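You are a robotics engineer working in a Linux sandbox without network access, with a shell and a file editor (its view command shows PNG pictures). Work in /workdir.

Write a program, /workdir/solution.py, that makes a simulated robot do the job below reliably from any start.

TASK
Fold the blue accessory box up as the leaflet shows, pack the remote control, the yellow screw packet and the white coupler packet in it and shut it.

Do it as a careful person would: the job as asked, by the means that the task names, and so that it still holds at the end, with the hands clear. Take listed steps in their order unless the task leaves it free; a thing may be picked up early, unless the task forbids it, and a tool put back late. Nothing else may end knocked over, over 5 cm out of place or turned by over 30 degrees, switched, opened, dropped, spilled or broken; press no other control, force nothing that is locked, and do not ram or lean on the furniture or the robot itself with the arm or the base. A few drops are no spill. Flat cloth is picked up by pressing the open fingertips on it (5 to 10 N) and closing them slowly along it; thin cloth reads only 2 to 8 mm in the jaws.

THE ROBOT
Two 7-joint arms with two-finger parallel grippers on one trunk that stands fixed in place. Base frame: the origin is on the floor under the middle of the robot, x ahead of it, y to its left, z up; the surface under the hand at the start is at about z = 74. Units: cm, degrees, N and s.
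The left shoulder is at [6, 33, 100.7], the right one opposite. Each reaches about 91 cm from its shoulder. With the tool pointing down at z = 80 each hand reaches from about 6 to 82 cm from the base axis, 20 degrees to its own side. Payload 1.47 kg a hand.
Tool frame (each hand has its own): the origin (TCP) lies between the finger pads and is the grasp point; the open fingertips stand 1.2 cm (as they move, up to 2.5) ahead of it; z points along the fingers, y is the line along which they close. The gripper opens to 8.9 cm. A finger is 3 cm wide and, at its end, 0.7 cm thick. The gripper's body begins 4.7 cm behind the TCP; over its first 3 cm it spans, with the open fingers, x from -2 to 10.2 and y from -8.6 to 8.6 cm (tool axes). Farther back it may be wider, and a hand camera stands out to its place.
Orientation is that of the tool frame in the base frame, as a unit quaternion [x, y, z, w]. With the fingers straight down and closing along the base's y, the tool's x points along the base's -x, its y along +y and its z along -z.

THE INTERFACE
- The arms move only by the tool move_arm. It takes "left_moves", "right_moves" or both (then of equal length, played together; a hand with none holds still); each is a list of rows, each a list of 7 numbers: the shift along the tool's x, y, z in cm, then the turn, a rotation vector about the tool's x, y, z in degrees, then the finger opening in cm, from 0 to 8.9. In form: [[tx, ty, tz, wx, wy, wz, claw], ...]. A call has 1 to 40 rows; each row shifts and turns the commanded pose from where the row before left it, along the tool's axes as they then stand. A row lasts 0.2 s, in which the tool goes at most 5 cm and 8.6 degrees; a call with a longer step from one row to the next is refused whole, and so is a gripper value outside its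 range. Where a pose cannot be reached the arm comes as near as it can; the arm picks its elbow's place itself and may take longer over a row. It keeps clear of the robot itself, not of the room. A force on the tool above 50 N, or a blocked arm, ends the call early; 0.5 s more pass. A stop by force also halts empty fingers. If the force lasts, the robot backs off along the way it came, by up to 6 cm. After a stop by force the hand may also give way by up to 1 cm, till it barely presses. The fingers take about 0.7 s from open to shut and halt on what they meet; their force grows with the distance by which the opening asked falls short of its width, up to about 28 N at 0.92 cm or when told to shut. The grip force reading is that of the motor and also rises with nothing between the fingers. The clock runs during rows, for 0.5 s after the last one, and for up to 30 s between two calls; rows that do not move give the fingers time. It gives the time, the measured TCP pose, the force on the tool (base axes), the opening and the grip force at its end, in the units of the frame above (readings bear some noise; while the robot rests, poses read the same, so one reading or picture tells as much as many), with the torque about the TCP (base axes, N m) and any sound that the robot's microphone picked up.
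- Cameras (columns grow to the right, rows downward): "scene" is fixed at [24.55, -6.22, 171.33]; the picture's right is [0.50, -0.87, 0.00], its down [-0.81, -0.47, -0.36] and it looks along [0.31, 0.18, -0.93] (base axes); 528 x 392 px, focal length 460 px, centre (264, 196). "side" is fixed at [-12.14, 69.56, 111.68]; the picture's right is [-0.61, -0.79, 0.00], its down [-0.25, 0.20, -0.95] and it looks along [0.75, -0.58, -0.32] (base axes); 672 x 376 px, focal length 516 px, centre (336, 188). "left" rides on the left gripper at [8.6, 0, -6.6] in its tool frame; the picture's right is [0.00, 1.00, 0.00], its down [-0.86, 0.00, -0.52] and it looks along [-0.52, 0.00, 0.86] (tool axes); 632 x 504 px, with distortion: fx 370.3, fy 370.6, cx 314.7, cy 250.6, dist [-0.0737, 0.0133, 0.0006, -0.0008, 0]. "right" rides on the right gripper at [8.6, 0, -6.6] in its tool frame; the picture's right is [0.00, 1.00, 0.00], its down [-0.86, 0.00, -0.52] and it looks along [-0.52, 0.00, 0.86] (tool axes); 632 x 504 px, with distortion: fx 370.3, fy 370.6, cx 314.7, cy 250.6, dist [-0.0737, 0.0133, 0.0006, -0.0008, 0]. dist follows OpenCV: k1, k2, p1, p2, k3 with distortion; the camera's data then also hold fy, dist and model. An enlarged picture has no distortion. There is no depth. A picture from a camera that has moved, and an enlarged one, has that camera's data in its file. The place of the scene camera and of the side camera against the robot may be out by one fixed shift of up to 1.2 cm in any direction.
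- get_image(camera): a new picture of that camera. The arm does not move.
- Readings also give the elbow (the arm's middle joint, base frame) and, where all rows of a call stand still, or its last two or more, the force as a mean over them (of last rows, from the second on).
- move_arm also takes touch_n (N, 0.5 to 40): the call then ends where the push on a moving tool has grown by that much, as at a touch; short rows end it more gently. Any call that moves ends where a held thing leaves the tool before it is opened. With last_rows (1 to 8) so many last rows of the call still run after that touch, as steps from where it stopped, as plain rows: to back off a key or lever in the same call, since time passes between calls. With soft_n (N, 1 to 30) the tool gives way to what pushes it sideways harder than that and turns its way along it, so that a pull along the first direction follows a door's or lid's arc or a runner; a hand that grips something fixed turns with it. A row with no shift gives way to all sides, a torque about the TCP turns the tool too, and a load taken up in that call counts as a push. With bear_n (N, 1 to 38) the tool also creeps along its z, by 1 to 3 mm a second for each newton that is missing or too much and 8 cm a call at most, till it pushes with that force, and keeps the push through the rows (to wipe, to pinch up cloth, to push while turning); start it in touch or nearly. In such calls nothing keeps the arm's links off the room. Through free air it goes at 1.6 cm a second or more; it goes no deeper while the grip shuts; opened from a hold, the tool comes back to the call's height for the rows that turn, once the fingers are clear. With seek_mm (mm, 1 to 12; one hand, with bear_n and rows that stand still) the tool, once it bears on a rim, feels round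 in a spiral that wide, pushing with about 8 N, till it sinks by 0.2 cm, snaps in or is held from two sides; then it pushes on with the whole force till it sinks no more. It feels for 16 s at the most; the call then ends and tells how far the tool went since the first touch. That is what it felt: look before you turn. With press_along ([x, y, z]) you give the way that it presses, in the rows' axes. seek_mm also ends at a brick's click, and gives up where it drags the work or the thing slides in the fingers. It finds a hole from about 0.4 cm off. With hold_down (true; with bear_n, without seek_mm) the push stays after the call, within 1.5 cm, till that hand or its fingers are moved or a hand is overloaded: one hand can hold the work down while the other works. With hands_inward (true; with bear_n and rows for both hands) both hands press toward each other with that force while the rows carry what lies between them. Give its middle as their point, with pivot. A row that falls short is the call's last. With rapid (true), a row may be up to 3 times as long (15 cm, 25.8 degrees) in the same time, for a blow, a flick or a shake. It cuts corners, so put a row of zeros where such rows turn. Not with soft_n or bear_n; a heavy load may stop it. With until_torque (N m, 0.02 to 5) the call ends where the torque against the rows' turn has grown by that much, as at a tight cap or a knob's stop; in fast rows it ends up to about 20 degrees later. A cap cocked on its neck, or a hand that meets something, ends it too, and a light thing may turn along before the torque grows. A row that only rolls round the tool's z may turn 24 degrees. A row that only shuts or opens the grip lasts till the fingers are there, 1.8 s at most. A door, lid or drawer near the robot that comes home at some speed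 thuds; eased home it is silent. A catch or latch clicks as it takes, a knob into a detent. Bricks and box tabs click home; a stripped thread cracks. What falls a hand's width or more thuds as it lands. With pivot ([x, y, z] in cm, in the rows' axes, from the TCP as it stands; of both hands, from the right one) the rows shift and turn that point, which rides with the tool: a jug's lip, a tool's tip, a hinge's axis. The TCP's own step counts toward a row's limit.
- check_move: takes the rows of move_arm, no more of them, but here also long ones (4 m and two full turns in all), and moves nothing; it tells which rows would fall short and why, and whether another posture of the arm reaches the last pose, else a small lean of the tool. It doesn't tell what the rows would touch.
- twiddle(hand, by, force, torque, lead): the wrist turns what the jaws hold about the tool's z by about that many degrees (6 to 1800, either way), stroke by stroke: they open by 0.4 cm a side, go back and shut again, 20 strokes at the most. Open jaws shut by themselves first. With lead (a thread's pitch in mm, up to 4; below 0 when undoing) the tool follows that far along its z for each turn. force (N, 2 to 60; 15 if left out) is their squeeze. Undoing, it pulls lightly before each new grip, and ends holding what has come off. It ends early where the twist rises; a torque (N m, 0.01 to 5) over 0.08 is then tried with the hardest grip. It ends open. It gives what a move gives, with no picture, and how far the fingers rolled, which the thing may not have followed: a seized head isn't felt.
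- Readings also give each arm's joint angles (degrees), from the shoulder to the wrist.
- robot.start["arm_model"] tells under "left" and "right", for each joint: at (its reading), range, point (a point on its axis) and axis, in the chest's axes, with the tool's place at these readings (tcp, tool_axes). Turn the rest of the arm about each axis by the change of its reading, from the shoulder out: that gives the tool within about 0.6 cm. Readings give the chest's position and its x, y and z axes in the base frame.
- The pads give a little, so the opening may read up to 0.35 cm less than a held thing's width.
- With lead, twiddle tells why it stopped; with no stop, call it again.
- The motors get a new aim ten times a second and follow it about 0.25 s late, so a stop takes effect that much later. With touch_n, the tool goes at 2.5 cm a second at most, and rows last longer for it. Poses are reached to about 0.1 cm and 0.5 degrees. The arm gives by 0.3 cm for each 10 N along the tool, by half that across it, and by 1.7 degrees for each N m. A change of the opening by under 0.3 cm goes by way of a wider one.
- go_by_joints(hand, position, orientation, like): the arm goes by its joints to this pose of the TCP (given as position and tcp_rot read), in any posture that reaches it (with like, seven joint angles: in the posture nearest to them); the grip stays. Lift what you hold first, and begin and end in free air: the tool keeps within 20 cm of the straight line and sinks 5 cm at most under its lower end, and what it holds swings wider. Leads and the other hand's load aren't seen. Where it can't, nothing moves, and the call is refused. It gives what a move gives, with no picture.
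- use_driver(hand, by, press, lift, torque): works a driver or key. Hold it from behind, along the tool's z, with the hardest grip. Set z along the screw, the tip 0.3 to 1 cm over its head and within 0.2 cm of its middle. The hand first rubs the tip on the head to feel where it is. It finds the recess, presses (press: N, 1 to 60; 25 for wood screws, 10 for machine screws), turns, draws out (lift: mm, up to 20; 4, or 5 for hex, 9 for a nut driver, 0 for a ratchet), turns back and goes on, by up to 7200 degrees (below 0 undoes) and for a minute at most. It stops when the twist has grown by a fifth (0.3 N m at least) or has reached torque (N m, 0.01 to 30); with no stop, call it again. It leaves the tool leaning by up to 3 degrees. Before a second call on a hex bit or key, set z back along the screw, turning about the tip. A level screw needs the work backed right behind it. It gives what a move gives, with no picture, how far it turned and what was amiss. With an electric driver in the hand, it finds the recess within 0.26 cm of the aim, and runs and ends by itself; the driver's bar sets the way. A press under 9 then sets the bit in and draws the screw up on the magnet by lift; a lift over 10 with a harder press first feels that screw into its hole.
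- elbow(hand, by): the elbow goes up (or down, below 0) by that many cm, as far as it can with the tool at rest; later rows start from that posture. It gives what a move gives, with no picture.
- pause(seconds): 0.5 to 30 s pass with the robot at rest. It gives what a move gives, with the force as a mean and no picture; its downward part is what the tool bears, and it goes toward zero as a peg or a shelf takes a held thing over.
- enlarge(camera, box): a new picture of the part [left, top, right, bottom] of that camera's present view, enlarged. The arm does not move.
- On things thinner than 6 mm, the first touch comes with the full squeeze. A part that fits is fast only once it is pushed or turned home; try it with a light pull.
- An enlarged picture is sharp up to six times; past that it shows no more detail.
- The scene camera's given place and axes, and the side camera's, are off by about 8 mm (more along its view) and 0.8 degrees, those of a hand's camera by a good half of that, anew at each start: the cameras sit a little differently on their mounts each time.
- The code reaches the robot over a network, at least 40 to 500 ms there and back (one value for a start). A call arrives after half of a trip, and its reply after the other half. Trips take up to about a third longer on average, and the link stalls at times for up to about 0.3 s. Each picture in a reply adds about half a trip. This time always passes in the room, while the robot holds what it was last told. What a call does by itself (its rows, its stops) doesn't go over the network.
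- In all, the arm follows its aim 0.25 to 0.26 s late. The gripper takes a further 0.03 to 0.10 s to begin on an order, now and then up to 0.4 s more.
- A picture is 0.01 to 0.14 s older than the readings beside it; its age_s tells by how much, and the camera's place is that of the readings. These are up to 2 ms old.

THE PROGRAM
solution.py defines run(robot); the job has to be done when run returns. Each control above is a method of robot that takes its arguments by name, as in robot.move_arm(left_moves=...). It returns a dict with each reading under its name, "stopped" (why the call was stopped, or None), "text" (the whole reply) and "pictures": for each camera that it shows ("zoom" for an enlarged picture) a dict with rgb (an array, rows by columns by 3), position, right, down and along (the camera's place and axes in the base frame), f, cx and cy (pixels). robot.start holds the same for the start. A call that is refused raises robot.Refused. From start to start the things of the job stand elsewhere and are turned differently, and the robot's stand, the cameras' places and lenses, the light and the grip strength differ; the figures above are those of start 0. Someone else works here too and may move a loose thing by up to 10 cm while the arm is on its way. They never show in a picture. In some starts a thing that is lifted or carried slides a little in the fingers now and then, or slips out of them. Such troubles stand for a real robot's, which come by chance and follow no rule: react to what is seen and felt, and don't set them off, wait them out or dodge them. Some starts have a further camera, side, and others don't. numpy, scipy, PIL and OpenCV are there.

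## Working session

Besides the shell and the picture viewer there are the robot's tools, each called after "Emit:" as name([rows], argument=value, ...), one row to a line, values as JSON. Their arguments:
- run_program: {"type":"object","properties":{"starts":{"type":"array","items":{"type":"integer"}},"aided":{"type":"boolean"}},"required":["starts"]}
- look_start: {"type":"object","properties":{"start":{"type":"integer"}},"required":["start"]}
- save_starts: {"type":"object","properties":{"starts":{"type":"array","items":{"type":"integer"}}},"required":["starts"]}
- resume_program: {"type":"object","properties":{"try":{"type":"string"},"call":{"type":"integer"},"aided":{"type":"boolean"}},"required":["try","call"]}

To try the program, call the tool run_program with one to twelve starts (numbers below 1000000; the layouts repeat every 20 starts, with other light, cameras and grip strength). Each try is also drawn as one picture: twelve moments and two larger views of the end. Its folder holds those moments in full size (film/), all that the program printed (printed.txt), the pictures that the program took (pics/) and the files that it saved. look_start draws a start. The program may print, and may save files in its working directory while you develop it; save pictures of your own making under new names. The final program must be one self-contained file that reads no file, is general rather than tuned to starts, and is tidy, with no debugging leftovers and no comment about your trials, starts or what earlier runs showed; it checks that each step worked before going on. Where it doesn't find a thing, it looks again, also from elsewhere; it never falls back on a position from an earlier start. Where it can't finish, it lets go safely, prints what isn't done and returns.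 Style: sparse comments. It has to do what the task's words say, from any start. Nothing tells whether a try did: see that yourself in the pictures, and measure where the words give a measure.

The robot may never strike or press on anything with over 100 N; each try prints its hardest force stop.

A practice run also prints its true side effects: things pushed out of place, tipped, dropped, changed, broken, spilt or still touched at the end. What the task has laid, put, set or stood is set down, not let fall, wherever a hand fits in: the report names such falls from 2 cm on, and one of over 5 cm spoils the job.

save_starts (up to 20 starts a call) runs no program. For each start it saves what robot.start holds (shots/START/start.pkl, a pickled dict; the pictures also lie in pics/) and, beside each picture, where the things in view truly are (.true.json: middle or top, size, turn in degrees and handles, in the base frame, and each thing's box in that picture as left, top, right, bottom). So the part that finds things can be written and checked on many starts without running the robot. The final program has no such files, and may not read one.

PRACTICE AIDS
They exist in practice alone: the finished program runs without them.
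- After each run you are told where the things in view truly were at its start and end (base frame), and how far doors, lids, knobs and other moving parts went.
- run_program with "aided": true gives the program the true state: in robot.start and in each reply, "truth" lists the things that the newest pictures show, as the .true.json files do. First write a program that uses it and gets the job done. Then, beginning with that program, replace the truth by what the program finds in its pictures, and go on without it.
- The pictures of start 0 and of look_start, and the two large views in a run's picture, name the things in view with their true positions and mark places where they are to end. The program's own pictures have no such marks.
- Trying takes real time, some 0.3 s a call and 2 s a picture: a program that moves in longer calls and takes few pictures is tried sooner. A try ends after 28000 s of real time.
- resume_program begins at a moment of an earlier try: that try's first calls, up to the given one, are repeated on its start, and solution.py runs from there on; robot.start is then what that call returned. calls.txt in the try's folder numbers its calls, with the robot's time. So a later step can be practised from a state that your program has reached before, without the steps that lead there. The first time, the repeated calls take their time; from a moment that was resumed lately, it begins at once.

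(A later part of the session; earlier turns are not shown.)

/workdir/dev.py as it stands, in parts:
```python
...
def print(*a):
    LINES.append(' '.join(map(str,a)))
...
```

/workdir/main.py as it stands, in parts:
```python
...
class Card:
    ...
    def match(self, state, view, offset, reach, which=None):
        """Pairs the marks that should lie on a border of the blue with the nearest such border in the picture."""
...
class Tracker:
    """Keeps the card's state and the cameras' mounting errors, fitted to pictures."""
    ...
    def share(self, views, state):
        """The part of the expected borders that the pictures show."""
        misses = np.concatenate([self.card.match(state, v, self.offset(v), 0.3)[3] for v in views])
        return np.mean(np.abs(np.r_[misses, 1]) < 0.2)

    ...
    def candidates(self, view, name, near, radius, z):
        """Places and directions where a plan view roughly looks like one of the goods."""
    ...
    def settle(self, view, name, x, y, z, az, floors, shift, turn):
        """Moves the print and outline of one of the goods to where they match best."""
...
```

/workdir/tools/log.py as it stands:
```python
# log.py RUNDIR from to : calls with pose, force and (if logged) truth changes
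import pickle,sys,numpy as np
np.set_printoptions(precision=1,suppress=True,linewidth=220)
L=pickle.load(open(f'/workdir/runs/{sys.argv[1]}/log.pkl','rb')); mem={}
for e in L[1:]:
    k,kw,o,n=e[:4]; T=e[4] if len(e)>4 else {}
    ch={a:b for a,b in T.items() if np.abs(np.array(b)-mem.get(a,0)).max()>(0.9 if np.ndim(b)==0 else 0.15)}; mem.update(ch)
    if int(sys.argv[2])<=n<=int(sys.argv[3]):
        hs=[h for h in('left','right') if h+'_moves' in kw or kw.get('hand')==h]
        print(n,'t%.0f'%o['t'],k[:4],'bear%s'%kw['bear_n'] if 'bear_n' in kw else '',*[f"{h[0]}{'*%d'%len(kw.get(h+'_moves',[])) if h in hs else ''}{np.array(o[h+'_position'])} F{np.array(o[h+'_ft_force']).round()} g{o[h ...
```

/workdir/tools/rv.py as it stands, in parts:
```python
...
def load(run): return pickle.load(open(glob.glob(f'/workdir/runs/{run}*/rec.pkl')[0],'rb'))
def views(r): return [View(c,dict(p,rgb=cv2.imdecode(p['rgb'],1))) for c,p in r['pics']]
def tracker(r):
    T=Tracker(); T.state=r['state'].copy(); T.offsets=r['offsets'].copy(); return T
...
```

```bash
cd /workdir && cat > /tmp/t.py <<'E'
import sys; sys.path.insert(0,'/workdir/tools'); from rv import *
R=load('051_start26')
sp=np.r_[3,3,5,np.zeros(17)]
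for r in R[:3]:
    V=views(r)[1:]; T=Tracker(); sp=np.r_[3,3,5,np.zeros(len(T.card.names))]
    print([v.position.round(2) for v in V[3:]], r['p'])
    T.state=r['state'].copy(); T.fit([V[i] for i in (0,1,2,4)],sp,3,calibrate=True); o5=T.offsets[2].copy(); print(np.round([T.share([v],T.state) for v in V],2))
    T.fit(V,sp,0.5,calibrate=True); print(np.round(T.shares,2),T.offsets[2].round(2))
    for o in (T.offsets[2]*0,o5,T.offsets[2]):
      for v in V[3:]:
        i,n,q,m=T.card.match(T.state,v,o,1.5); m=m[np.isfinite(m)]; t=T.card.tangents[i]; al=abs(t[:,0])>.9; P=T.card.marks[i]
        print('   ',[f'{vv:.0f}:{np.median(m[al&(abs(P[:,1]-vv)<1)]):.2f}' for vv in (-24.8,-15.1,15.1,24.8) if (al&(abs(P[:,1]-vv)<1)).any()], [f'u{uu:.0f}:{np.median(m[~al&(abs(P[:,0]-uu)<1)]):.2f}' for uu in (-13.4,-6,6,32) if (~al&(abs(P[:,0]-uu)<1)).any()])
E
python /tmp/t.py; python - <<'E'
import pickle,numpy as np
for run in ('051_start26','050_start6'):
  L=pickle.load(open(f'/workdir/runs/{run}/log.pkl','rb'))
  for e in L[1:]:
    if e[3] in(12,14): print(run,e[3],e[2]['right_position'],e[2]['right_tcp_rot'],e[2]['right_joint angles'],e[2]['text'][-200:].replace('\n','|'))
E
```

```text
[array([ 52.07,  -0.67, 103.33]), array([ 45.29,  23.98, 103.29])] {1: array([ 38.  ,  45.99, 102.98]), -1: array([ 40.06, -30.02, 102.93])}
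[0.79 0.77 0.8  0.09 0.82]
[0.79 0.77 0.8  0.77 0.4 ] [ 0.25  0.04  0.12 -0.13 -0.17  0.74]
    ['-25:0.21', '-15:0.03', '15:-0.08', '25:-0.12'] ['u-13:-0.11', 'u-6:-0.23', 'u6:0.03', 'u32:0.20']
    ['-25:0.34', '-15:0.26'] ['u-13:0.36', 'u-6:0.13', 'u6:-0.10']
    ['-25:0.69', '-15:0.52', '15:-0.38', '25:-0.41'] ['u-13:0.21', 'u-6:0.21', 'u6:-0.31', 'u32:-0.33']
    ['-25:0.02', '-15:0.01'] ['u-13:-0.05', 'u-6:-0.19', 'u6:0.19']
    ['-25:-0.00', '-15:0.03', '15:0.02', '25:-0.01'] ['u-13:-0.02', 'u-6:-0.00', 'u6:-0.01', 'u32:0.03']
    ['-25:0.46', '-15:0.53'] ['u-13:0.03', 'u-6:0.02', 'u6:0.00']
[array([ 51.48,  -0.66, 103.77]), array([ 44.52,  23.81, 103.88])] {1: array([ 37.95,  46.04, 102.97]), -1: array([ 39.99, -30.02, 102.98])}
[0.8  0.8  0.8  0.08 0.82]
[0.81 0.8  0.8  0.75 0.42] [ 0.23  0.03  0.09 -0.14 -0.2   0.73]
    ['-25:0.17', '-15:0.00', '15:-0.06', '25:-0.13'] ['u-13:-0.08', 'u-6:-0.08', 'u6:-0.03', 'u32:0.20']
    ['-25:0.33', '-15:0.26'] ['u-13:0.31', 'u-6:0.07', 'u6:-0.05']
    ['-25:0.64', '-15:0.51', '15:-0.38', '25:-0.43'] ['u-13:0.20', 'u-6:0.24', 'u6:-0.32', 'u32:-0.36']
    ['-25:0.01', '-15:0.00'] ['u-13:-0.08', 'u-6:-0.21', 'u6:0.20']
    ['-25:-0.00', '-15:0.03', '15:0.02', '25:-0.01'] ['u-13:-0.02', 'u-6:-0.00', 'u6:-0.01', 'u32:0.04']
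    ['-25:0.46', '-15:0.51'] ['u-13:0.04', 'u-6:0.01', 'u6:0.01']
[array([ 51.47,  -0.75, 103.71]), array([ 44.49,  23.87, 103.67])] {1: array([ 38.01,  45.96, 103.  ]), -1: array([ 40.  , -29.99, 102.97])}
[0.81 0.81 0.8  0.08 0.83]
[0.81 0.81 0.8  0.75 0.39] [ 0.23  0.07  0.12 -0.14 -0.21  0.74]
    ['-25:0.23', '-15:0.04', '15:-0.11', '25:-0.13'] ['u-13:-0.07', 'u-6:0.04', 'u6:0.08', 'u32:0.19']
    ['-25:0.32', '-15:0.26'] ['u-13:0.31', 'u-6:0.07', 'u6:-0.05']
    ['-25:0.72', '-15:0.55', '15:-0.41', '25:-0.44'] ['u-13:0.21', 'u-6:0.25', 'u6:-0.33', 'u32:-0.37']
    ['-25:0.00', '-15:-0.01'] ['u-13:-0.08', 'u-6:-0.21', 'u6:0.20']
    ['-25:0.00', '-15:0.02', '15:0.01', '25:0.00'] ['u-13:-0.02', 'u-6:-0.00', 'u6:-0.01', 'u32:0.04']
    ['-25:0.49', '-15:0.55'] ['u-13:0.03', 'u-6:0.01', 'u6:0.01']
051_start26 12 [49.85, 7.76, 96.47] [0.794, -0.608, 0.002, 0.002] [22.1, 28.1, 27.6, 82.7, -13.4, 72.6, 125.8] ow: [21.59, -24.08, 124.27]|right joints allow a turn about the tool's z of: [50.0, -320.0]|chest position: [-0.0, -0.02, 100.69]|chest axes: [[1.0, 0.0001, 0.0], [-0.0001, 1.0, 0.0], [0.0, 0.0, 1.0]]
051_start26 14 [47.7, 15.76, 96.59] [0.605, 0.796, -0.004, 0.001] [19.4, 47.4, 54.5, 64.2, -37.0, 85.2, -38.6] ght_elbow: [26.95, -21.1, 118.36]|right joints allow a turn about the tool's z of: [230.0, -140.0]|chest position: [-0.0, -0.02, 100.69]|chest axes: [[1.0, 0.0, 0.0], [0.0, 1.0, 0.0], [0.0, 0.0, 1.0]]
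050_start6 12 [47.4, 9.46, 96.47] [0.807, -0.591, -0.001, 0.003] [23.3, 27.1, 29.1, 84.5, -13.3, 72.2, 126.3] ow: [21.09, -23.83, 124.47]|right joints allow a turn about the tool's z of: [50.0, -320.0]|chest position: [0.01, -0.01, 100.71]|chest axes: [[1.0, 0.0001, 0.0], [-0.0001, 1.0, 0.0], [0.0, 0.0, 1.0]]
050_start6 14 [45.08, 17.24, 96.63] [0.59, 0.808, 0.0, 0.001] [20.2, 46.3, 55.7, 67.1, -37.0, 84.0, -37.6] ht_elbow: [26.36, -21.03, 118.87]|right joints allow a turn about the tool's z of: [230.0, -140.0]|chest position: [0.01, -0.01, 100.71]|chest axes: [[1.0, 0.0, 0.0], [0.0, 1.0, 0.0], [0.0, 0.0, 1.0]]
```

```bash
cd /workdir && RAW=1 COLS=3 python tools/rv.py 051_start24 250 270 247; cat > /tmp/t.py <<'E'
import sys; sys.path.insert(0,'/workdir/tools'); from rv import *
R=load('051_start24')
for r in R:
  if r['n'] in (270,275):
    v=views(r)[-1]; T=tracker(r); name='remote control'
    for c in T.candidates(v,name,(37.9,-3.9),13,75): print(np.round(c,1), np.round(T.settle(v,name,*c,[75,74],0.6,6),2))
    print('at 74'); 
    for c in T.candidates(v,name,(37.9,-3.9),13,74): print(np.round(c,1), np.round(T.settle(v,name,*c,[75,74],0.6,6),2))
    print([np.round(T.settle(v,name,37.8,-4.4,74,a,[74],0.3,2),2) for a in(-3,177)])
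E
python /tmp/t.py
```

```text
[39.2 -5.9 75.  80. ] [ 1.09 39.43 -5.9  74.   86.  ]
[ 39.6  -2.9  75.  272. ] [  1.07  39.57  -2.9   74.   270.  ]
[ 40.6  -3.2  75.  232. ] [  0.83  40.57  -3.23  75.   234.  ]
[ 41.9   6.1  75.  176. ] [  0.81  42.1    6.7   74.   182.  ]
[ 46.6   5.8  75.  176. ] [  0.62  46.77   5.77  75.   182.  ]
[37.9  3.1 75.  96. ] [ 0.66 38.3   2.9  74.   90.  ]
at 74
[37.9 -4.6 74.   0. ] [ 2.1  38.1  -4.37 74.   -2.  ]
[39.2 -5.9 74.  80. ] [ 1.09 39.43 -5.9  74.   86.  ]
[ 39.6  -2.9  74.  272. ] [  1.07  39.57  -2.9   74.   270.  ]
[ 40.6  -3.2  74.  232. ] [  0.83  40.57  -3.23  75.   234.  ]
[ 40.6  -5.6  74.  128. ] [  0.83  40.57  -5.37  74.   134.  ]
[40.2 -9.6 74.  80. ] [ 0.43 40.83 -8.97 74.   82.  ]
[array([ 2.17, 38.1 , -4.3 , 74.  , -3.67]), array([  1.13,  38.1 ,  -4.3 ,  74.  , 176.33])]
[39.6 -5.9 75.  88. ] [ 1.09 39.37 -5.9  74.   86.  ]
[ 39.6  -2.9  75.  272. ] [  1.1   39.57  -2.9   74.   270.  ]
[ 40.6  -3.2  75.  232. ] [  0.85  40.57  -3.23  75.   234.  ]
[ 41.9   6.1  75.  176. ] [  0.79  42.1    6.7   74.   182.  ]
[ 46.6   5.8  75.  176. ] [  0.61  46.77   6.37  74.   182.  ]
[38.6 -5.6 75.  56. ] [ 0.89 38.77 -5.57 74.   58.  ]
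at 74
[39.2 -5.9 74.  80. ] [ 1.11 39.43 -5.9  74.   86.  ]
[ 39.6  -2.9  74.  272. ] [  1.1   39.57  -2.9   74.   270.  ]
[37.9 -4.6 74.   0. ] [ 2.12 38.1  -4.37 74.   -2.  ]
[ 40.6  -3.2  74.  232. ] [  0.85  40.57  -3.23  75.   234.  ]
[ 40.6  -5.6  74.  128. ] [  0.85  40.57  -5.57  74.   134.  ]
[40.2 -9.6 74.  80. ] [ 0.44 40.83 -8.97 74.   82.  ]
[array([ 2.16, 38.1 , -4.3 , 74.  , -2.33]), array([  1.11,  38.1 ,  -4.3 ,  74.  , 177.67])]
```

View /tmp/m.png

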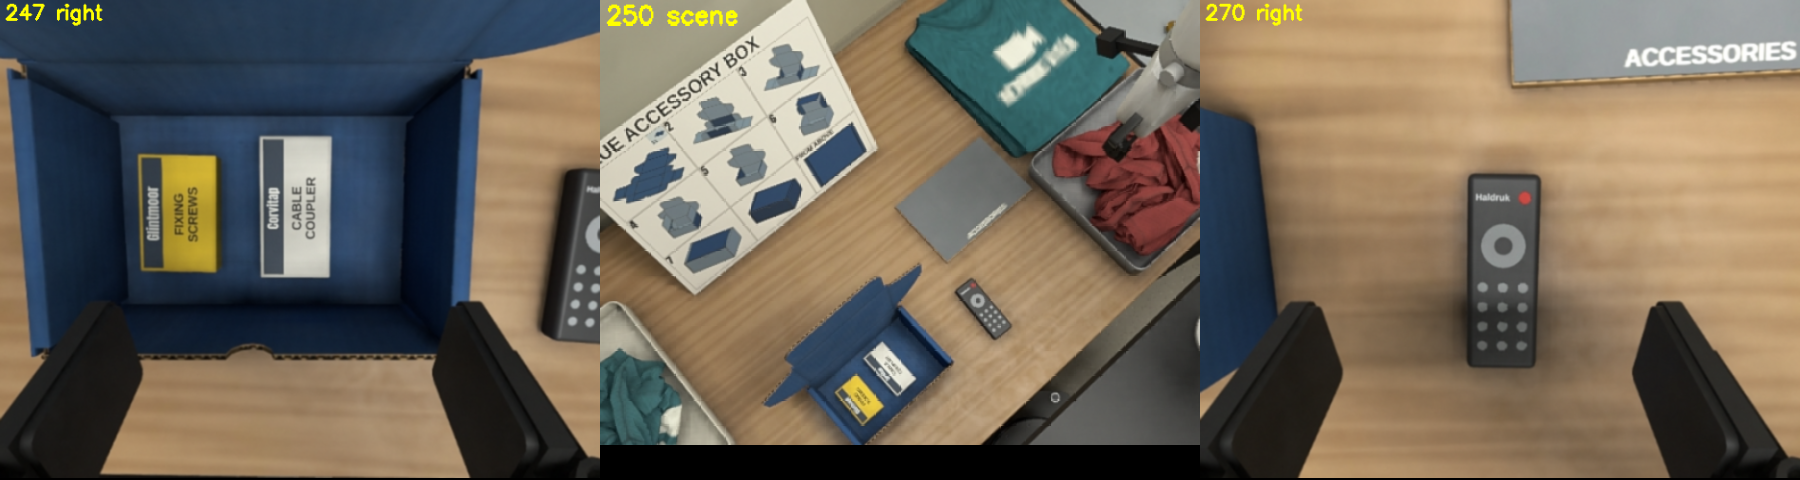

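```bash
cd /workdir && python tools/log.py 051_start24 216 240 | cut -c1-220; for s in 3 34 22; do echo == $s; grep -E "GIVEUP|>>|OFF|!" runs/051_start$s/dbg.txt | cut -c1-190; done
```

```text
216 t512 move  r*1[39.8 19.1 86.1] F[ 0. -0. -0.] g4.6  yel=[40.5 19.1 84.   1.   0. ]
217 t518 move  r*24[39.6 19.1 77.7] F[-0. -0.  1.] g4.6 stopped in row 24 (right hand): the force on the tool change yel=[40.3 19.1 75.6  1.   0. ]
218 t520 move  r*5[39.7 19.1 80.3] F[-0.  1. -1.] g5.2  blu=[40.3 16.8 74.1  1.   0. ] yel=[40.3 19.2 75.1  1.   0. ]
219 t521 move  r*4[39.8 15.5 80.2] F[0. 0. 0.] g0.0 
220 t523 move  r*6[39.9 15.3 77.6] F[-1.  0. -1.] g0.0 
221 t524 move  r*5[39.8 18.4 77.7] F[ 0. -1.  0.] g0.0  yel=[40.2 21.7 75.1 -1.   0. ]
222 t529 move  r*17[ 40.2 -30.3 104. ] F[-1. -0. -1.] g0.0 
223 t530 go_b  r*0[ 40.  -30.  102.9] F[-0. -1. -1.] g0.0 
224 t534 move  r*17[ 55.9 -23.1  85.8] F[-0.  1.  0.] g8.9 
226 t536 move  r*2[ 55.3 -23.3  85. ] F[-0. -0. -1.] g6.2 
227 t540 move  r*15[ 55.3 -23.3  77.9] F[-0.  0. -0.] g6.2 
228 t541 move  r*4[ 55.  -23.2  78.3] F[-0.  1. -1.] g4.1  whi=[ 55.9 -23.2  76.    0.    0. ]
229 t546 move  r*21[38.9 16.7 89.3] F[-0. -0. -1.] g4.1  whi=[39.7 16.7 87.   1.   0. ]
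230 t547 move  r*2[39.7 14.2 87.1] F[-0.  1.  0.] g4.1  whi=[40.5 14.2 84.8  1.   0. ]
233 t549 move  r*1[40.  14.6 86.6] F[-0. -1. -0.] g4.1  whi=[40.9 14.6 84.2  1.   0. ]
234 t555 move  r*24[39.9 14.6 77.5] F[-0.  0. -0.] g4.1 stopped in row 24 (right hand): the force on the tool change whi=[40.7 14.7 75.2  1.   0. ]
235 t557 move  r*5[39.8 14.6 80.2] F[0. 0. 1.] g4.8  blu=[40.3 16.5 74.1  1.   0. ] yel=[40.2 21.5 75.1  0.   0. ] whi=[40.7 14.5 75.1  1.   0. ]
236 t558 move  r*4[39.9 18.  80. ] F[-0. -0.  1.] g0.0 
237 t561 move  r*6[39.8 18.  77.5] F[ 0. -0.  1.] g0.0 stopped in row 6 (right hand): the force on the tool changed
238 t565 move  r*17[ 39.8 -30.  103.9] F[-0. -1. -1.] g0.0 
239 t566 go_b  r*0[ 40.  -30.  103.1] F[-0. -1. -1.] g0.0 
240 t570 move  r*16[55.8 -8.3 85.6] F[ 0. -1.  0.] g8.9 
== 3
   >> 36 stopped in row 3 (left hand): the held thing left the tool
   >> 175 heard: click, click
   >> 190 stopped in row 17 (right hand): the held thing left the tool
   >> 197 heard: click, click
[243] found: rem e[ 0.1 -0.3 -1.   0.5] OFF
[250] held: rem [0.55 0.27 9.27] az181 e[-0.1 -0.1 -0.7  1.4] OFF
== 34
   >> 33 stopped in row 3 (left hand): the held thing left the tool
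   >> 48 stopped in row 4 (left hand): the force on the tool passed its limit at 50 N (the readings are from after the stop)
   >> 73 stopped in row 3 (left hand): the held thing left the tool
[203] look: [42.4 13.8  0.4] sh[0.5 0.6 0.8] e[-0.02 -0.02  0.39] fw=88.5/89 bw=90.6/90 rfe=99.6/90!
   >> 213 heard: click, click stopped in row 5 (left hand): the held thing left the tool
   >> 231 heard: click, click stopped in row 5 (right hand): the held thing left the tool
[241] look: [42.4 13.7  0.2] sh[0.9] e[-0.1   0.04  0.17] bw=88.2/nan lwt=83.0/92! liw=97.0/87!
[251] look: [42.4 13.7  0.1] sh[0.7 0.5] e[-0.09  0.04  0.1 ] lwt=83.0/92! liw=97.0/87!
[268] look: [42.3 14.   0. ] sh[0.6 0.6] e[-0.12  0.07  0.04] lwt=83.0/92!
   >> 282 heard: thud stopped in row 18 (right hand): the held thing left the tool
[296] look: [42.2 13.7  0.4] sh[0.7 0.5] e[-0.05  0.04  0.43] lwt=83.0/92! liw=97.0/87!
[302] look: [42.5 13.8  0.2] sh[0.8] e[-0.06  0.04  0.18] lwt=83.0/92! liw=97.0/87!
[305] look: [42.5 13.8  0.3] sh[0.7 0.4] e[-0.08  0.05  0.31] lwt=83.0/92! liw=97.0/87!
[351] look: [42.4 13.7  0.3] sh[0.8 0.6 0. ] e[-0.07  0.07  0.29] tf=56.9/57 llw=88.1/87 lwt=83.0/92 liw=97.0/88!
   >> 359 stopped in row 2 (right hand): the held thing left the tool
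[380] look: [41.5 13.6  0. ] sh[0.7] e[-0.02  0.1   0.03] l=79.0/87 llw=89.0/89 lwt=83.0/92 liw=97.0/88! rlw=89.0/nan
== 22
   >> 36 stopped in row 3 (left hand): the held thing left the tool
   >> 173 stopped in row 6 (left hand): the held thing left the tool
   >> 174 stopped in row 5 (left hand): the held thing left the tool
   >> 180 heard: click, click stopped in row 9 (left hand): the held thing left the tool
   >> 196 stopped in row 18 (right hand): the held thing left the tool
   >> 203 heard: click, click
```

```bash
cd /workdir && sed -n 1,34p runs/051_start34/dbg.txt | cut -c1-170; python tools/log.py 051_start34 42 52 | cut -c1-220; sed -n '/^\[281/,/^\[310/p' runs/051_start34/dbg.txt | cut -c1-150
```

```text
[17] survey: [43.1  7.4 15.3] sh[0.9 0.9 0.9 0.9 1. ] e[0.01 0.03 0.31]
[18] goods: yel e[0.  0.2 0.  0.5] whi e[0.  0.2 0.  0.5] rem e[0.1 0.2 0.  0.5]
[20] look: [43.1  7.4 15.3] sh[0.7] e[0.01 0.03 0.28]
[25] look: [43.1  7.4 15.3] sh[0.7 0.9] e[0.04 0.02 0.32]
[27] table: r[-14.9  -7.    0.3] F[-1. -1.  3.] g0.01 
[29] pried: r[-11.3  -7.    5.8] F[ 1.  1. -0.] g0.01 
[32] look: [43.1  7.4 15.3] sh[0.7 0.8] e[0.03 0.   0.34] fw=-0.4/-0
   >> 33 stopped in row 3 (left hand): the held thing left the tool
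[36] look: [43.1  7.4 15.3] sh[0.7 0.8] e[ 0.03 -0.01  0.35] fw=-0.4/-0
[39] look: [43.1  7.4 15.3] sh[0.7] e[0.03 0.   0.34]
[44] look: [43.2  7.4 15.4] sh[0.7 0.9] e[ 0.07 -0.01  0.35]
[46] table: r[-14.8  -7.    0.4] F[-1.  0.  4.] g0.01 
   >> 48 stopped in row 4 (left hand): the force on the tool passed its limit at 50 N (the readings are from after the stop)
[48] pried: r[-13.9  -7.2   0.4] F[ 0. -0.  1.] g0.01  box[ 0.1 -0.1  0.6]
[51] look: [43.3  7.3 16.1] sh[0.7 0.8] e[0.   0.03 0.12] fw=-0.4/0
[54] look: [43.3  7.3 16.1] sh[0.7 0.9] e[0.   0.02 0.13] fw=-0.7/0
[57] look: [43.3  7.3 16.1] sh[0.7] e[-0.    0.02  0.13]
[62] look: [43.4  7.3 16.2] sh[0.7 0.9] e[0.01 0.05 0.15]
[64] table: r[-14.7  -6.9   0.4] F[-1. -1.  3.] g0.01 
[66] pried: r[-11.6  -7.2   5.2] F[-18.  -5.  11.] g0.01 fw=42 box[ 0.2 -0.1  0.8]
[69] look: [43.6  7.2 17. ] sh[0.7 0.5] e[-0.01  0.   -0.01] fw=17.8/18
[71] front over: r[-4.6 -6.9  4.8] F[-4.  1. -0.] g0.01 fw=117
   >> 73 stopped in row 3 (left hand): the held thing left the tool
[76] look: [43.6  7.2 17. ] sh[0.8 0.7] e[-0.02 -0.02 -0.  ] fw=60.7/60
[81] look: [43.6  7.2 17. ] sh[0.8 0.7] e[-0.03 -0.03  0.02]
[83] pinched: l[-6.   2.9  3.7] F[-0. -1.  6.] g0.28 24N fw=89
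[96] back 97: l[ 8.3  3.  15.9] F[-3.  2. 15.] g0.33 24N fw=4 bw=96 rfe=-5 box[ 6.6  2.2 -1. ]
[97] back free: l[ 8.5  3.  15.8] F[ 0.  0. 17.] g0.33 24N fw=2 rfe=-1 bw=97 box[ 6.7  2.2 -1. ]
[99] back 112: l[11.6  3.1 15.1] F[ 1. -1.  8.] g0.33 24N fw=-5 bw=110 box[8.1 2.7 0. ]
[100] back over: l[16.3  3.2 11.9] F[-0.  0.  6.] g0.33 24N fw=-26 bw=136 box[9.8 3.3 0. ]
[108] look: [41.1  6.6 17.3] sh[0.7 0.3 0.8] e[-0.03  0.07  0.31] bw=62.6/64
[122] look: [42.9 14.1 -0.2] sh[1.] e[ 0.02 -0.04 -0.19] fw=76.2/nan bw=63.9/nan
[125] look: [42.9 14.1 -0.1] sh[0.8 0.6] e[ 0.01 -0.03 -0.15]
[127] pinched: r[-6.1 -3.   3.5] F[-1.  0.  2.] g0.31 24N fw=90
42 t99 move bear26 l*6[47.9  5.5 75.6] F[ 1.  3. 25.] g8.3 
45 t104 move  r*6[31.  -3.9 77.1] F[ 0.  1. -0.] g0.0 
46 t106 move bear4 r*9[30.9 -3.9 76.7] F[-2. -0.  4.] g0.0 
47 t109 move  r*6[31.6 -3.7 76.7] F[-10.  -1.   7.] g0.0 
48 t110 move  r*14[31.9 -3.8 76.7] F[ 0. -0.  1.] g0.0 stopped in row 4 (left hand): the force on the tool passed i blu=[43.3  7.3 74.1 16.   0. ]
49 t113 move  r*10[30.6 -4.  79.6] F[-0.  0. -0.] g0.0 
52 t118 move  l*5[48.   5.5 87.5] F[ 0.  0. -0.] g8.0 
[281] gripped: r[ 23.4 -26.5   2.4] F[-0. -0.  0.] g4.00 25N 
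   >> 282 heard: thud stopped in row 18 (right hand): the held thing left the tool
[284] stowed: rem NONE[ 39.8 -11.8  74.   -4. ]
[287] goods: rem e[0.  0.1 1.  0.5]
[289] found: rem e[0.1 0.1 0.  0.5]
[292] gripped: r[ -2.4 -25.6   1.3] F[0. 0. 0.] g3.99 25N 
[296] look: [42.2 13.7  0.4] sh[0.7 0.5] e[-0.05  0.04  0.43] lwt=83.0/92! liw=97.0/87!
[296] held: rem [0.14 0.23 8.87] az359 e[-0.  -0.  -0.3  0.4]
[298] down: r[0.9 0.1 1.6] F[-0.  0.  0.] g3.99 25N 
[302] look: [42.5 13.8  0.2] sh[0.8] e[-0.06  0.04  0.18] lwt=83.0/92! liw=97.0/87!
[305] look: [42.5 13.8  0.3] sh[0.7 0.4] e[-0.08  0.05  0.31] lwt=83.0/92! liw=97.0/87!
[307] pinched: l[-6.1  3.   3.5] F[-1. -0.  2.] g0.27 25N fw=90
[312] flap held: r[ 7.3 -4.5 23.5] F[-0. -0. -0.] g0.28 24N  box[-0.  -0.   0.7]
[318] wing over: r[ 6.2 -5.3 14.4] F[-1. -1. -1.] g1.42 1N rlw=164 tf=57 box[-0.  -0.   0.7]
[328] look: [42.5 13.9  0.6] sh[0.5 0.7 0.3] e[-0.04  0.09 -0.38] tf=56.3/57 lwt=83.0/92 rlw=91.0/89
[333] look: [42.5 13.9  0.6] sh[0.5 0.8] e[-0.02  0.15 -0.44] lwt=83.0/92
[335] pinched: r[-6.1 -2.8  3.5] F[-1. -0.  2.] g0.28 25N 
[341] wing over: l[ 5.8  5.3 14.6] F[0. 2. 0.] g1.44 1N llw=162
[351] look: [42.4 13.7  0.3] sh[0.8 0.6 0. ] e[-0.07  0.07  0.29] tf=56.9/57 llw=88.1/87 lwt=83.0/92 liw=97.0/88!
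[354] backed: l[7.8 7.  5.6] F[ 1.  0. -0.] g0.02  box[-0.  -0.1  0.7]
[356] caught: r[ 3.9 -2.  17.5] F[-0.  2.  3.] g5.12 1N tf=112 l=6 box[-0.  -0.1  0.7]
[357] lid: r[-1.2 -2.  11.7] F[-0.  1.  4.] g5.64 4N tf=119 l=41 bw=91 box[-0.  -0.1  0.7]
[358] lid: r[-1.7 -1.9 10.1] F[-2.  0.  6.] g5.84 4N l=53 box[-0.  -0.1  0.7]
   >> 359 stopped in row 2 (right hand): the held thing left the tool
[360] lid: r[-1.7 -2.   9.4] F[2. 0. 3.] g5.85 4N l=59 box[ 0.2 -0.2  0.7]
[361] lid: r[-2.7 -1.9  8.7] F[1. 1. 3.] g5.66 4N l=66 box[-0.6 -0.1 -0.3]
[362] lid down: r[-3.2 -1.9  9.6] F[1. 0. 3.] g6.06 3N tf=105 box[-0.6 -0.2 -0.3]
[363] lid down: r[-3.9 -2.   9.4] F[ 1. -1.  3.] g7.60 2N  box[-0.7 -0.2 -0.3]
[364] lid down: r[-4.2 -1.9  8.2] F[-1. -1.  3.] g7.60 2N tf=103 l=72 box[-0.9 -0.2 -0.3]
[365] lid down: r[-4.2 -1.9  7. ] F[-1. -2.  3.] g7.60 1N tf=99 l=79 box[-0.9 -0.2 -0.3]
[366] lid down: r[-4.2 -1.9  6.1] F[-1. -0.  1.] g7.54 1N tf=92 l=87 box[-0.9 -0.2 -0.3]
[375] look: [41.5 13.5  0. ] sh[0.3 0.5 0.6] e[0.05 0.04 0.02] l=87.8/87 tf=90.0/92 lwt=83.0/92
[377] lid felt: r[-3.9  0.1  8. ] F[0. 0. 0.] g0.00 
[380] look: [41.5 13.6  0. ] sh[0.7] e[-0.02  0.1   0.03] l=79.0/87 llw=89.0/89 lwt=83.0/92 liw=97.0/88! rlw=89.0/nan
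t 1012.5 real 1806
```

```bash
cd /workdir && python tools/log.py 051_start34 21 30 b| cut -c1-220; python tools/log.py 051_start34 40 48 b | cut -c1-220;  python tools/log.py 051_start34 58 66 b | cut -c1-220; for d in runs/05[01]_start*; do echo $d $(grep -E "table:|pried" $d/dbg.txt | sed -E 's/g0\.0[0-9]//; s/box.*//'); done | cut -c6-230
```

```text
21 t60 move  l*6[47.9  5.6 76.4] F[0. 0. 0.] g8.0 r[30.5 -3.8 88.5] F[-0.  0. -0.] g0.0 
22 t62 move bear26 l*8[48.   5.4 75.7] F[-8.  3. 26.] g8.4 r[30.4 -3.8 88.5] F[-0. -0. -1.] g0.0 
23 t64 move bear26 l*5[47.9  5.5 75.6] F[ 1.  4. 26.] g8.4 r[30.5 -3.8 88.5] F[ 0. -0. -0.] g0.0 
26 t69 move  l[47.9  5.5 75.6] F[ 1.  4. 26.] g8.4 r*6[30.8 -3.9 77.2] F[-1. -0. -1.] g0.0 
27 t72 move bear4 l[47.9  5.5 75.6] F[ 1.  4. 26.] g8.4 r*9[30.8 -3.8 76.7] F[0. 0. 2.] g0.0 
28 t74 move  l[47.9  5.5 75.7] F[ 2.  5. 26.] g8.3 r*6[30.9 -3.8 76.7] F[-20.  -4.  15.] g0.0 
29 t78 move  l[47.9  5.5 75.6] F[ 1.  5. 27.] g8.4 r*14[34.3 -3.  82.2] F[ 0.  1. -0.] g0.0 
30 t80 move  l[47.9  5.5 75.6] F[ 1.  5. 25.] g8.4 r*7[30.6 -4.  79.5] F[ 0. -1.  0.] g0.0 
40 t94 move  l*6[47.8  5.5 76.3] F[0. 0. 1.] g8.0 r[30.7 -3.9 88.4] F[-0.  0. -0.] g0.0 
41 t97 move bear26 l*8[47.9  5.3 75.7] F[-8.  5. 27.] g8.4 r[30.6 -3.9 88.4] F[ 0.  0. -0.] g0.0 
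42 t99 move bear26 l*6[47.9  5.5 75.6] F[ 1.  3. 25.] g8.3 r[30.7 -3.9 88.4] F[-0. -0. -0.] g0.0 
45 t104 move  l[47.9  5.5 75.6] F[ 2.  4. 27.] g8.3 r*6[31.  -3.9 77.1] F[ 0.  1. -0.] g0.0 
46 t106 move bear4 l[47.9  5.5 75.6] F[ 3.  4. 24.] g8.3 r*9[30.9 -3.9 76.7] F[-2. -0.  4.] g0.0 
47 t109 move  l[47.9  5.5 75.6] F[ 2.  4. 26.] g8.3 r*6[31.6 -3.7 76.7] F[-10.  -1.   7.] g0.0 
48 t110 move  l[47.9  5.5 75.9] F[-2.  0.  6.] g7.9 r*14[31.9 -3.8 76.7] F[ 0. -0.  1.] g0.0 stopped in row 4 (left hand): the force on the tool passed i blu=[43.3  7.3 74.1 16.   0. ]
58 t127 move  l*6[47.8  5.5 76.3] F[-0.  0. -0.] g8.0 r[31.1 -4.  88.3] F[ 0.  0. -0.] g0.0 
59 t130 move bear26 l*8[48.   5.2 75.6] F[-6.  3. 27.] g8.4 r[31.  -4.  88.3] F[0. 0. 0.] g0.0 
60 t132 move bear26 l*5[47.9  5.4 75.6] F[ 0.  5. 25.] g8.4 r[31.1 -4.  88.3] F[-1. -1.  0.] g0.0 
63 t136 move  l[47.9  5.4 75.6] F[ 1.  5. 26.] g8.4 r*6[31.3 -4.2 77.2] F[ 1. -1.  0.] g0.0 
64 t138 move bear4 l[47.9  5.4 75.6] F[ 0.  4. 26.] g8.4 r*9[31.4 -4.1 76.7] F[-0. -1.  6.] g0.0 
65 t141 move  l[47.9  5.4 75.6] F[ 1.  5. 25.] g8.4 r*6[32.  -4.  76.8] F[-10.  -2.  10.] g0.0 
66 t145 move  l[48.1  5.4 75.6] F[ 2.  4. 26.] g8.5 r*14[34.5 -3.5 81.5] F[-16. -10.  11.] g0.0  blu=[43.6  7.2 74.1 17.   0. ] fw=42
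050_start11 [28] table: r[-14.7 -7.1 0.4] F[ 0. -0. -1.] [30] pried: r[-11.6 -7.1 5.6] F[-14. -5. 8.] fw=47
050_start15 [28] table: r[-14.6 -7. 0.4] F[-0. -0. -0.] [30] pried: r[-11.6 -7. 5.7] F[-10. -4. 6.] fw=47
050_start16 [28] table: r[-14.6 -6.9 0.5] F[-0. 0. -0.] [30] pried: r[-11.5 -7. 5.6] F[-10. -4. 6.] fw=46
050_start17 [28] table: r[-14.7 -7. 0.4] F[-0. -1. -0.] [31] pried: r[-11.6 -7.1 5.3] F[-12. -2. 6.] fw=43
050_start19 [28] table: r[-14.9 -6.9 0.6] F[-0. -0. 0.] [30] pried: r[-10.9 -6.9 5.7] F[ 0. -0. 0.] fw=2 [48] table: r[-14.7 -7. 0.4] F[-0. 0. -0.] [50] pried: r[-11.5 -7. 5.6] F[-14. -5. 10.] fw=49
050_start3 [28] table: r[-14.8 -7. 0.4] F[-0. 0. 0.] [30] pried: r[-11. -7.1 5.5] F[ 0. -0. 1.] fw=10 [48] table: r[-14.8 -7.1 0.4] F[-6. -3. 2.] [50] pried: r[-11.2 -6.9 6. ] F[ 1. -0. 0.] fw=18
050_start4 [28] table: r[-14.6 -7.1 0.4] F[-0. -0. -0.] [30] pried: r[-11.5 -7. 5.5] F[-11. -2. 5.] fw=45
050_start6 [28] table: r[-14.7 -7.1 0.4] F[ 0. -0. 0.] [30] pried: r[-11.4 -7.1 5.7] F[-11. -5. 8.] fw=48
050_start7 [28] table: r[-14.7 -7. 0.4] F[ 0. 1. -0.] [30] pried: r[-11. -6.9 5.5] F[-1. -0. -1.] fw=2 [48] table: r[-14.7 -7. 0.4] F[ 0. 0. -0.] [50] pried: r[-11.6 -6.9 5.4] F[-13. -7. 8.] fw=47
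051_start17 [27] table: r[-14.9 -7. 0.4] F[-0. -1. 3.] [30] pried: r[-11.7 -7.2 4.9] F[-17. -4. 9.] fw=39
051_start19 [27] table: r[-15. -7.1 0.4] F[-1. -1. 3.] [29] pried: r[-11.8 -7.2 5.4] F[-19. -7. 13.] fw=45
051_start22 [27] table: r[-14.8 -7. 0.4] F[-1. -1. 3.] [29] pried: r[-11.7 -7.1 5.4] F[-16. -3. 10.] fw=44
051_start24 [28] table: r[-14.2 -7.1 0.4] F[-3. -1. 4.] [30] pried: r[-11.6 -7.2 5.5] F[-13. -7. 8.] fw=45
051_start25 [27] table: r[-15.2 -6.7 0.4] F[-1. -1. 3.] [29] pried: r[-11.5 -7.1 5.6] F[-13. -3. 7.] fw=47
051_start26
051_start27 [27] table: r[-14.7 -6.9 0.4] F[-1. -1. 3.] [29] pried: r[-11.9 -7. 5.2] F[-12. -7. 6.] fw=43
051_start29 [27] table: r[-14.7 -7.2 0.4] F[-1. -1. 3.] [29] pried: r[-11.8 -7.1 5.4] F[-14. -4. 10.] fw=44
051_start3 [27] table: r[-14.5 -6.7 0.4] F[-0. -1. 3.] [29] pried: r[-11.7 -7.1 5.4] F[-14. -1. 8.] fw=45
051_start32 [27] table: r[-14.8 -7.2 0.4] F[-0. -2. 3.] [29] pried: r[-11.9 -7. 5.3] F[-12. -4. 7.] fw=44
051_start34 [27] table: r[-14.9 -7. 0.3] F[-1. -1. 3.] [29] pried: r[-11.3 -7. 5.8] F[ 1. 1. -0.] [46] table: r[-14.8 -7. 0.4] F[-1. 0. 4.] [48] pried: r[-13.9 -7.2 0.4] F[ 0. -0. 1.] [64] table: r[-14.7 -6.9 0.4] F[-1. -1. 3
051_start38 [28] table: r[-14.2 -7. 0.2] F[1. 0. 0.] [30] pried: r[-11.6 -7.1 5.5] F[-11. -1. 8.] fw=46
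```

```bash
cd /workdir && cat > /tmp/t.py <<'E'
import pickle,sys,glob,re,numpy as np
np.set_printoptions(precision=2,suppress=True,linewidth=220)
for d in sorted(glob.glob('runs/04[89]_start*')+glob.glob('runs/05[01]_start*')):
    txt=open(d+'/dbg.txt').read(); L=pickle.load(open(d+'/log.pkl','rb')); R=pickle.load(open(d+'/rec.pkl','rb'))
    for a,b,res in re.findall(r'\[(\d+)\] table:.*?\[(\d+)\] pried:(.*?)\n',txt,re.S):
        a,b=int(a),int(b); st=[r for r in R if r['n']<=a][-1]['state']; t=np.radians(st[2]); U=np.array([np.cos(t),np.sin(t),0]); o=''
        for x in L[1:]:
            if a<=x[3]<b:
                p=np.array(x[2]['right_position'])-[st[0],st[1],74]; F=np.array(x[2].get('right_mean force',x[2]['right_ft_force'])); o+=f' | u{p@U:.2f} z{p[2]:.2f} Fu{F@U:.0f} Fz{F[2]:.0f}'
        print(d[5:].ljust(12),o,re.findall('fw=\d+',res))
E
python /tmp/t.py
```

```text
050_start11   | u-14.68 z2.78 Fu0 Fz-1 | u-14.10 z2.73 Fu-7 Fz4 ['fw=47']
050_start15   | u-14.63 z2.76 Fu-0 Fz-0 | u-14.13 z2.77 Fu-6 Fz1 ['fw=47']
050_start16   | u-14.60 z2.85 Fu-0 Fz-0 | u-13.97 z2.85 Fu-5 Fz-0 ['fw=46']
050_start17   | u-14.71 z2.75 Fu-0 Fz-0 | u-13.85 z2.72 Fu-3 Fz2 | u-13.80 z2.72 Fu-7 Fz3 ['fw=43']
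050_start19   | u-14.90 z2.96 Fu-0 Fz0 | u-14.16 z2.83 Fu-7 Fz1 ['fw=2']
050_start19   | u-14.72 z2.76 Fu-0 Fz-0 | u-14.18 z2.73 Fu-6 Fz2 ['fw=49']
050_start3    | u-14.75 z2.74 Fu-0 Fz0 | u-14.15 z2.79 Fu-7 Fz2 ['fw=10']
050_start3    | u-14.81 z2.75 Fu-6 Fz2 | u-14.75 z2.74 Fu-22 Fz11 ['fw=18']
050_start4    | u-14.65 z2.75 Fu-0 Fz-0 | u-13.95 z2.76 Fu-5 Fz2 ['fw=45']
050_start6    | u-14.71 z2.72 Fu0 Fz0 | u-13.99 z2.74 Fu-6 Fz2 ['fw=48']
050_start7    | u-14.74 z2.78 Fu0 Fz-0 | u-14.02 z2.72 Fu-3 Fz-0 ['fw=2']
050_start7    | u-14.69 z2.78 Fu0 Fz-0 | u-14.01 z2.73 Fu-5 Fz2 ['fw=47']
051_start17   | u-14.95 z2.74 Fu-0 Fz3 | u-13.86 z2.73 Fu-5 Fz6 | u-13.81 z2.73 Fu-8 Fz8 ['fw=39']
051_start19   | u-15.00 z2.74 Fu-1 Fz3 | u-14.17 z2.72 Fu-9 Fz10 ['fw=45']
051_start22   | u-14.84 z2.74 Fu-1 Fz3 | u-14.05 z2.76 Fu-7 Fz6 ['fw=44']
051_start24   | u-14.20 z2.75 Fu-3 Fz4 | u-14.14 z2.75 Fu-8 Fz6 ['fw=45']
051_start25   | u-15.23 z2.75 Fu-1 Fz3 | u-14.13 z2.72 Fu-8 Fz8 ['fw=47']
051_start27   | u-14.74 z2.73 Fu-1 Fz3 | u-14.12 z2.75 Fu-7 Fz5 ['fw=43']
051_start29   | u-14.68 z2.74 Fu-1 Fz3 | u-14.11 z2.74 Fu-8 Fz8 ['fw=44']
051_start3    | u-14.48 z2.74 Fu-0 Fz3 | u-14.14 z2.72 Fu-9 Fz9 ['fw=45']
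051_start32   | u-14.85 z2.74 Fu-0 Fz3 | u-14.15 z2.72 Fu-5 Fz6 ['fw=44']
051_start34   | u-14.89 z2.70 Fu-1 Fz3 | u-14.80 z2.68 Fu-21 Fz14 []
051_start34   | u-14.82 z2.72 Fu-1 Fz4 | u-14.05 z2.74 Fu-8 Fz7 []
051_start34   | u-14.72 z2.72 Fu-1 Fz3 | u-14.06 z2.75 Fu-8 Fz9 ['fw=42']
051_start38   | u-14.19 z2.59 Fu1 Fz0 | u-14.10 z2.61 Fu-4 Fz2 ['fw=46']/tmp/t.py:10: SyntaxWarning: invalid escape sequence '\d'
  print(d[5:].ljust(12),o,re.findall('fw=\d+',res))
```

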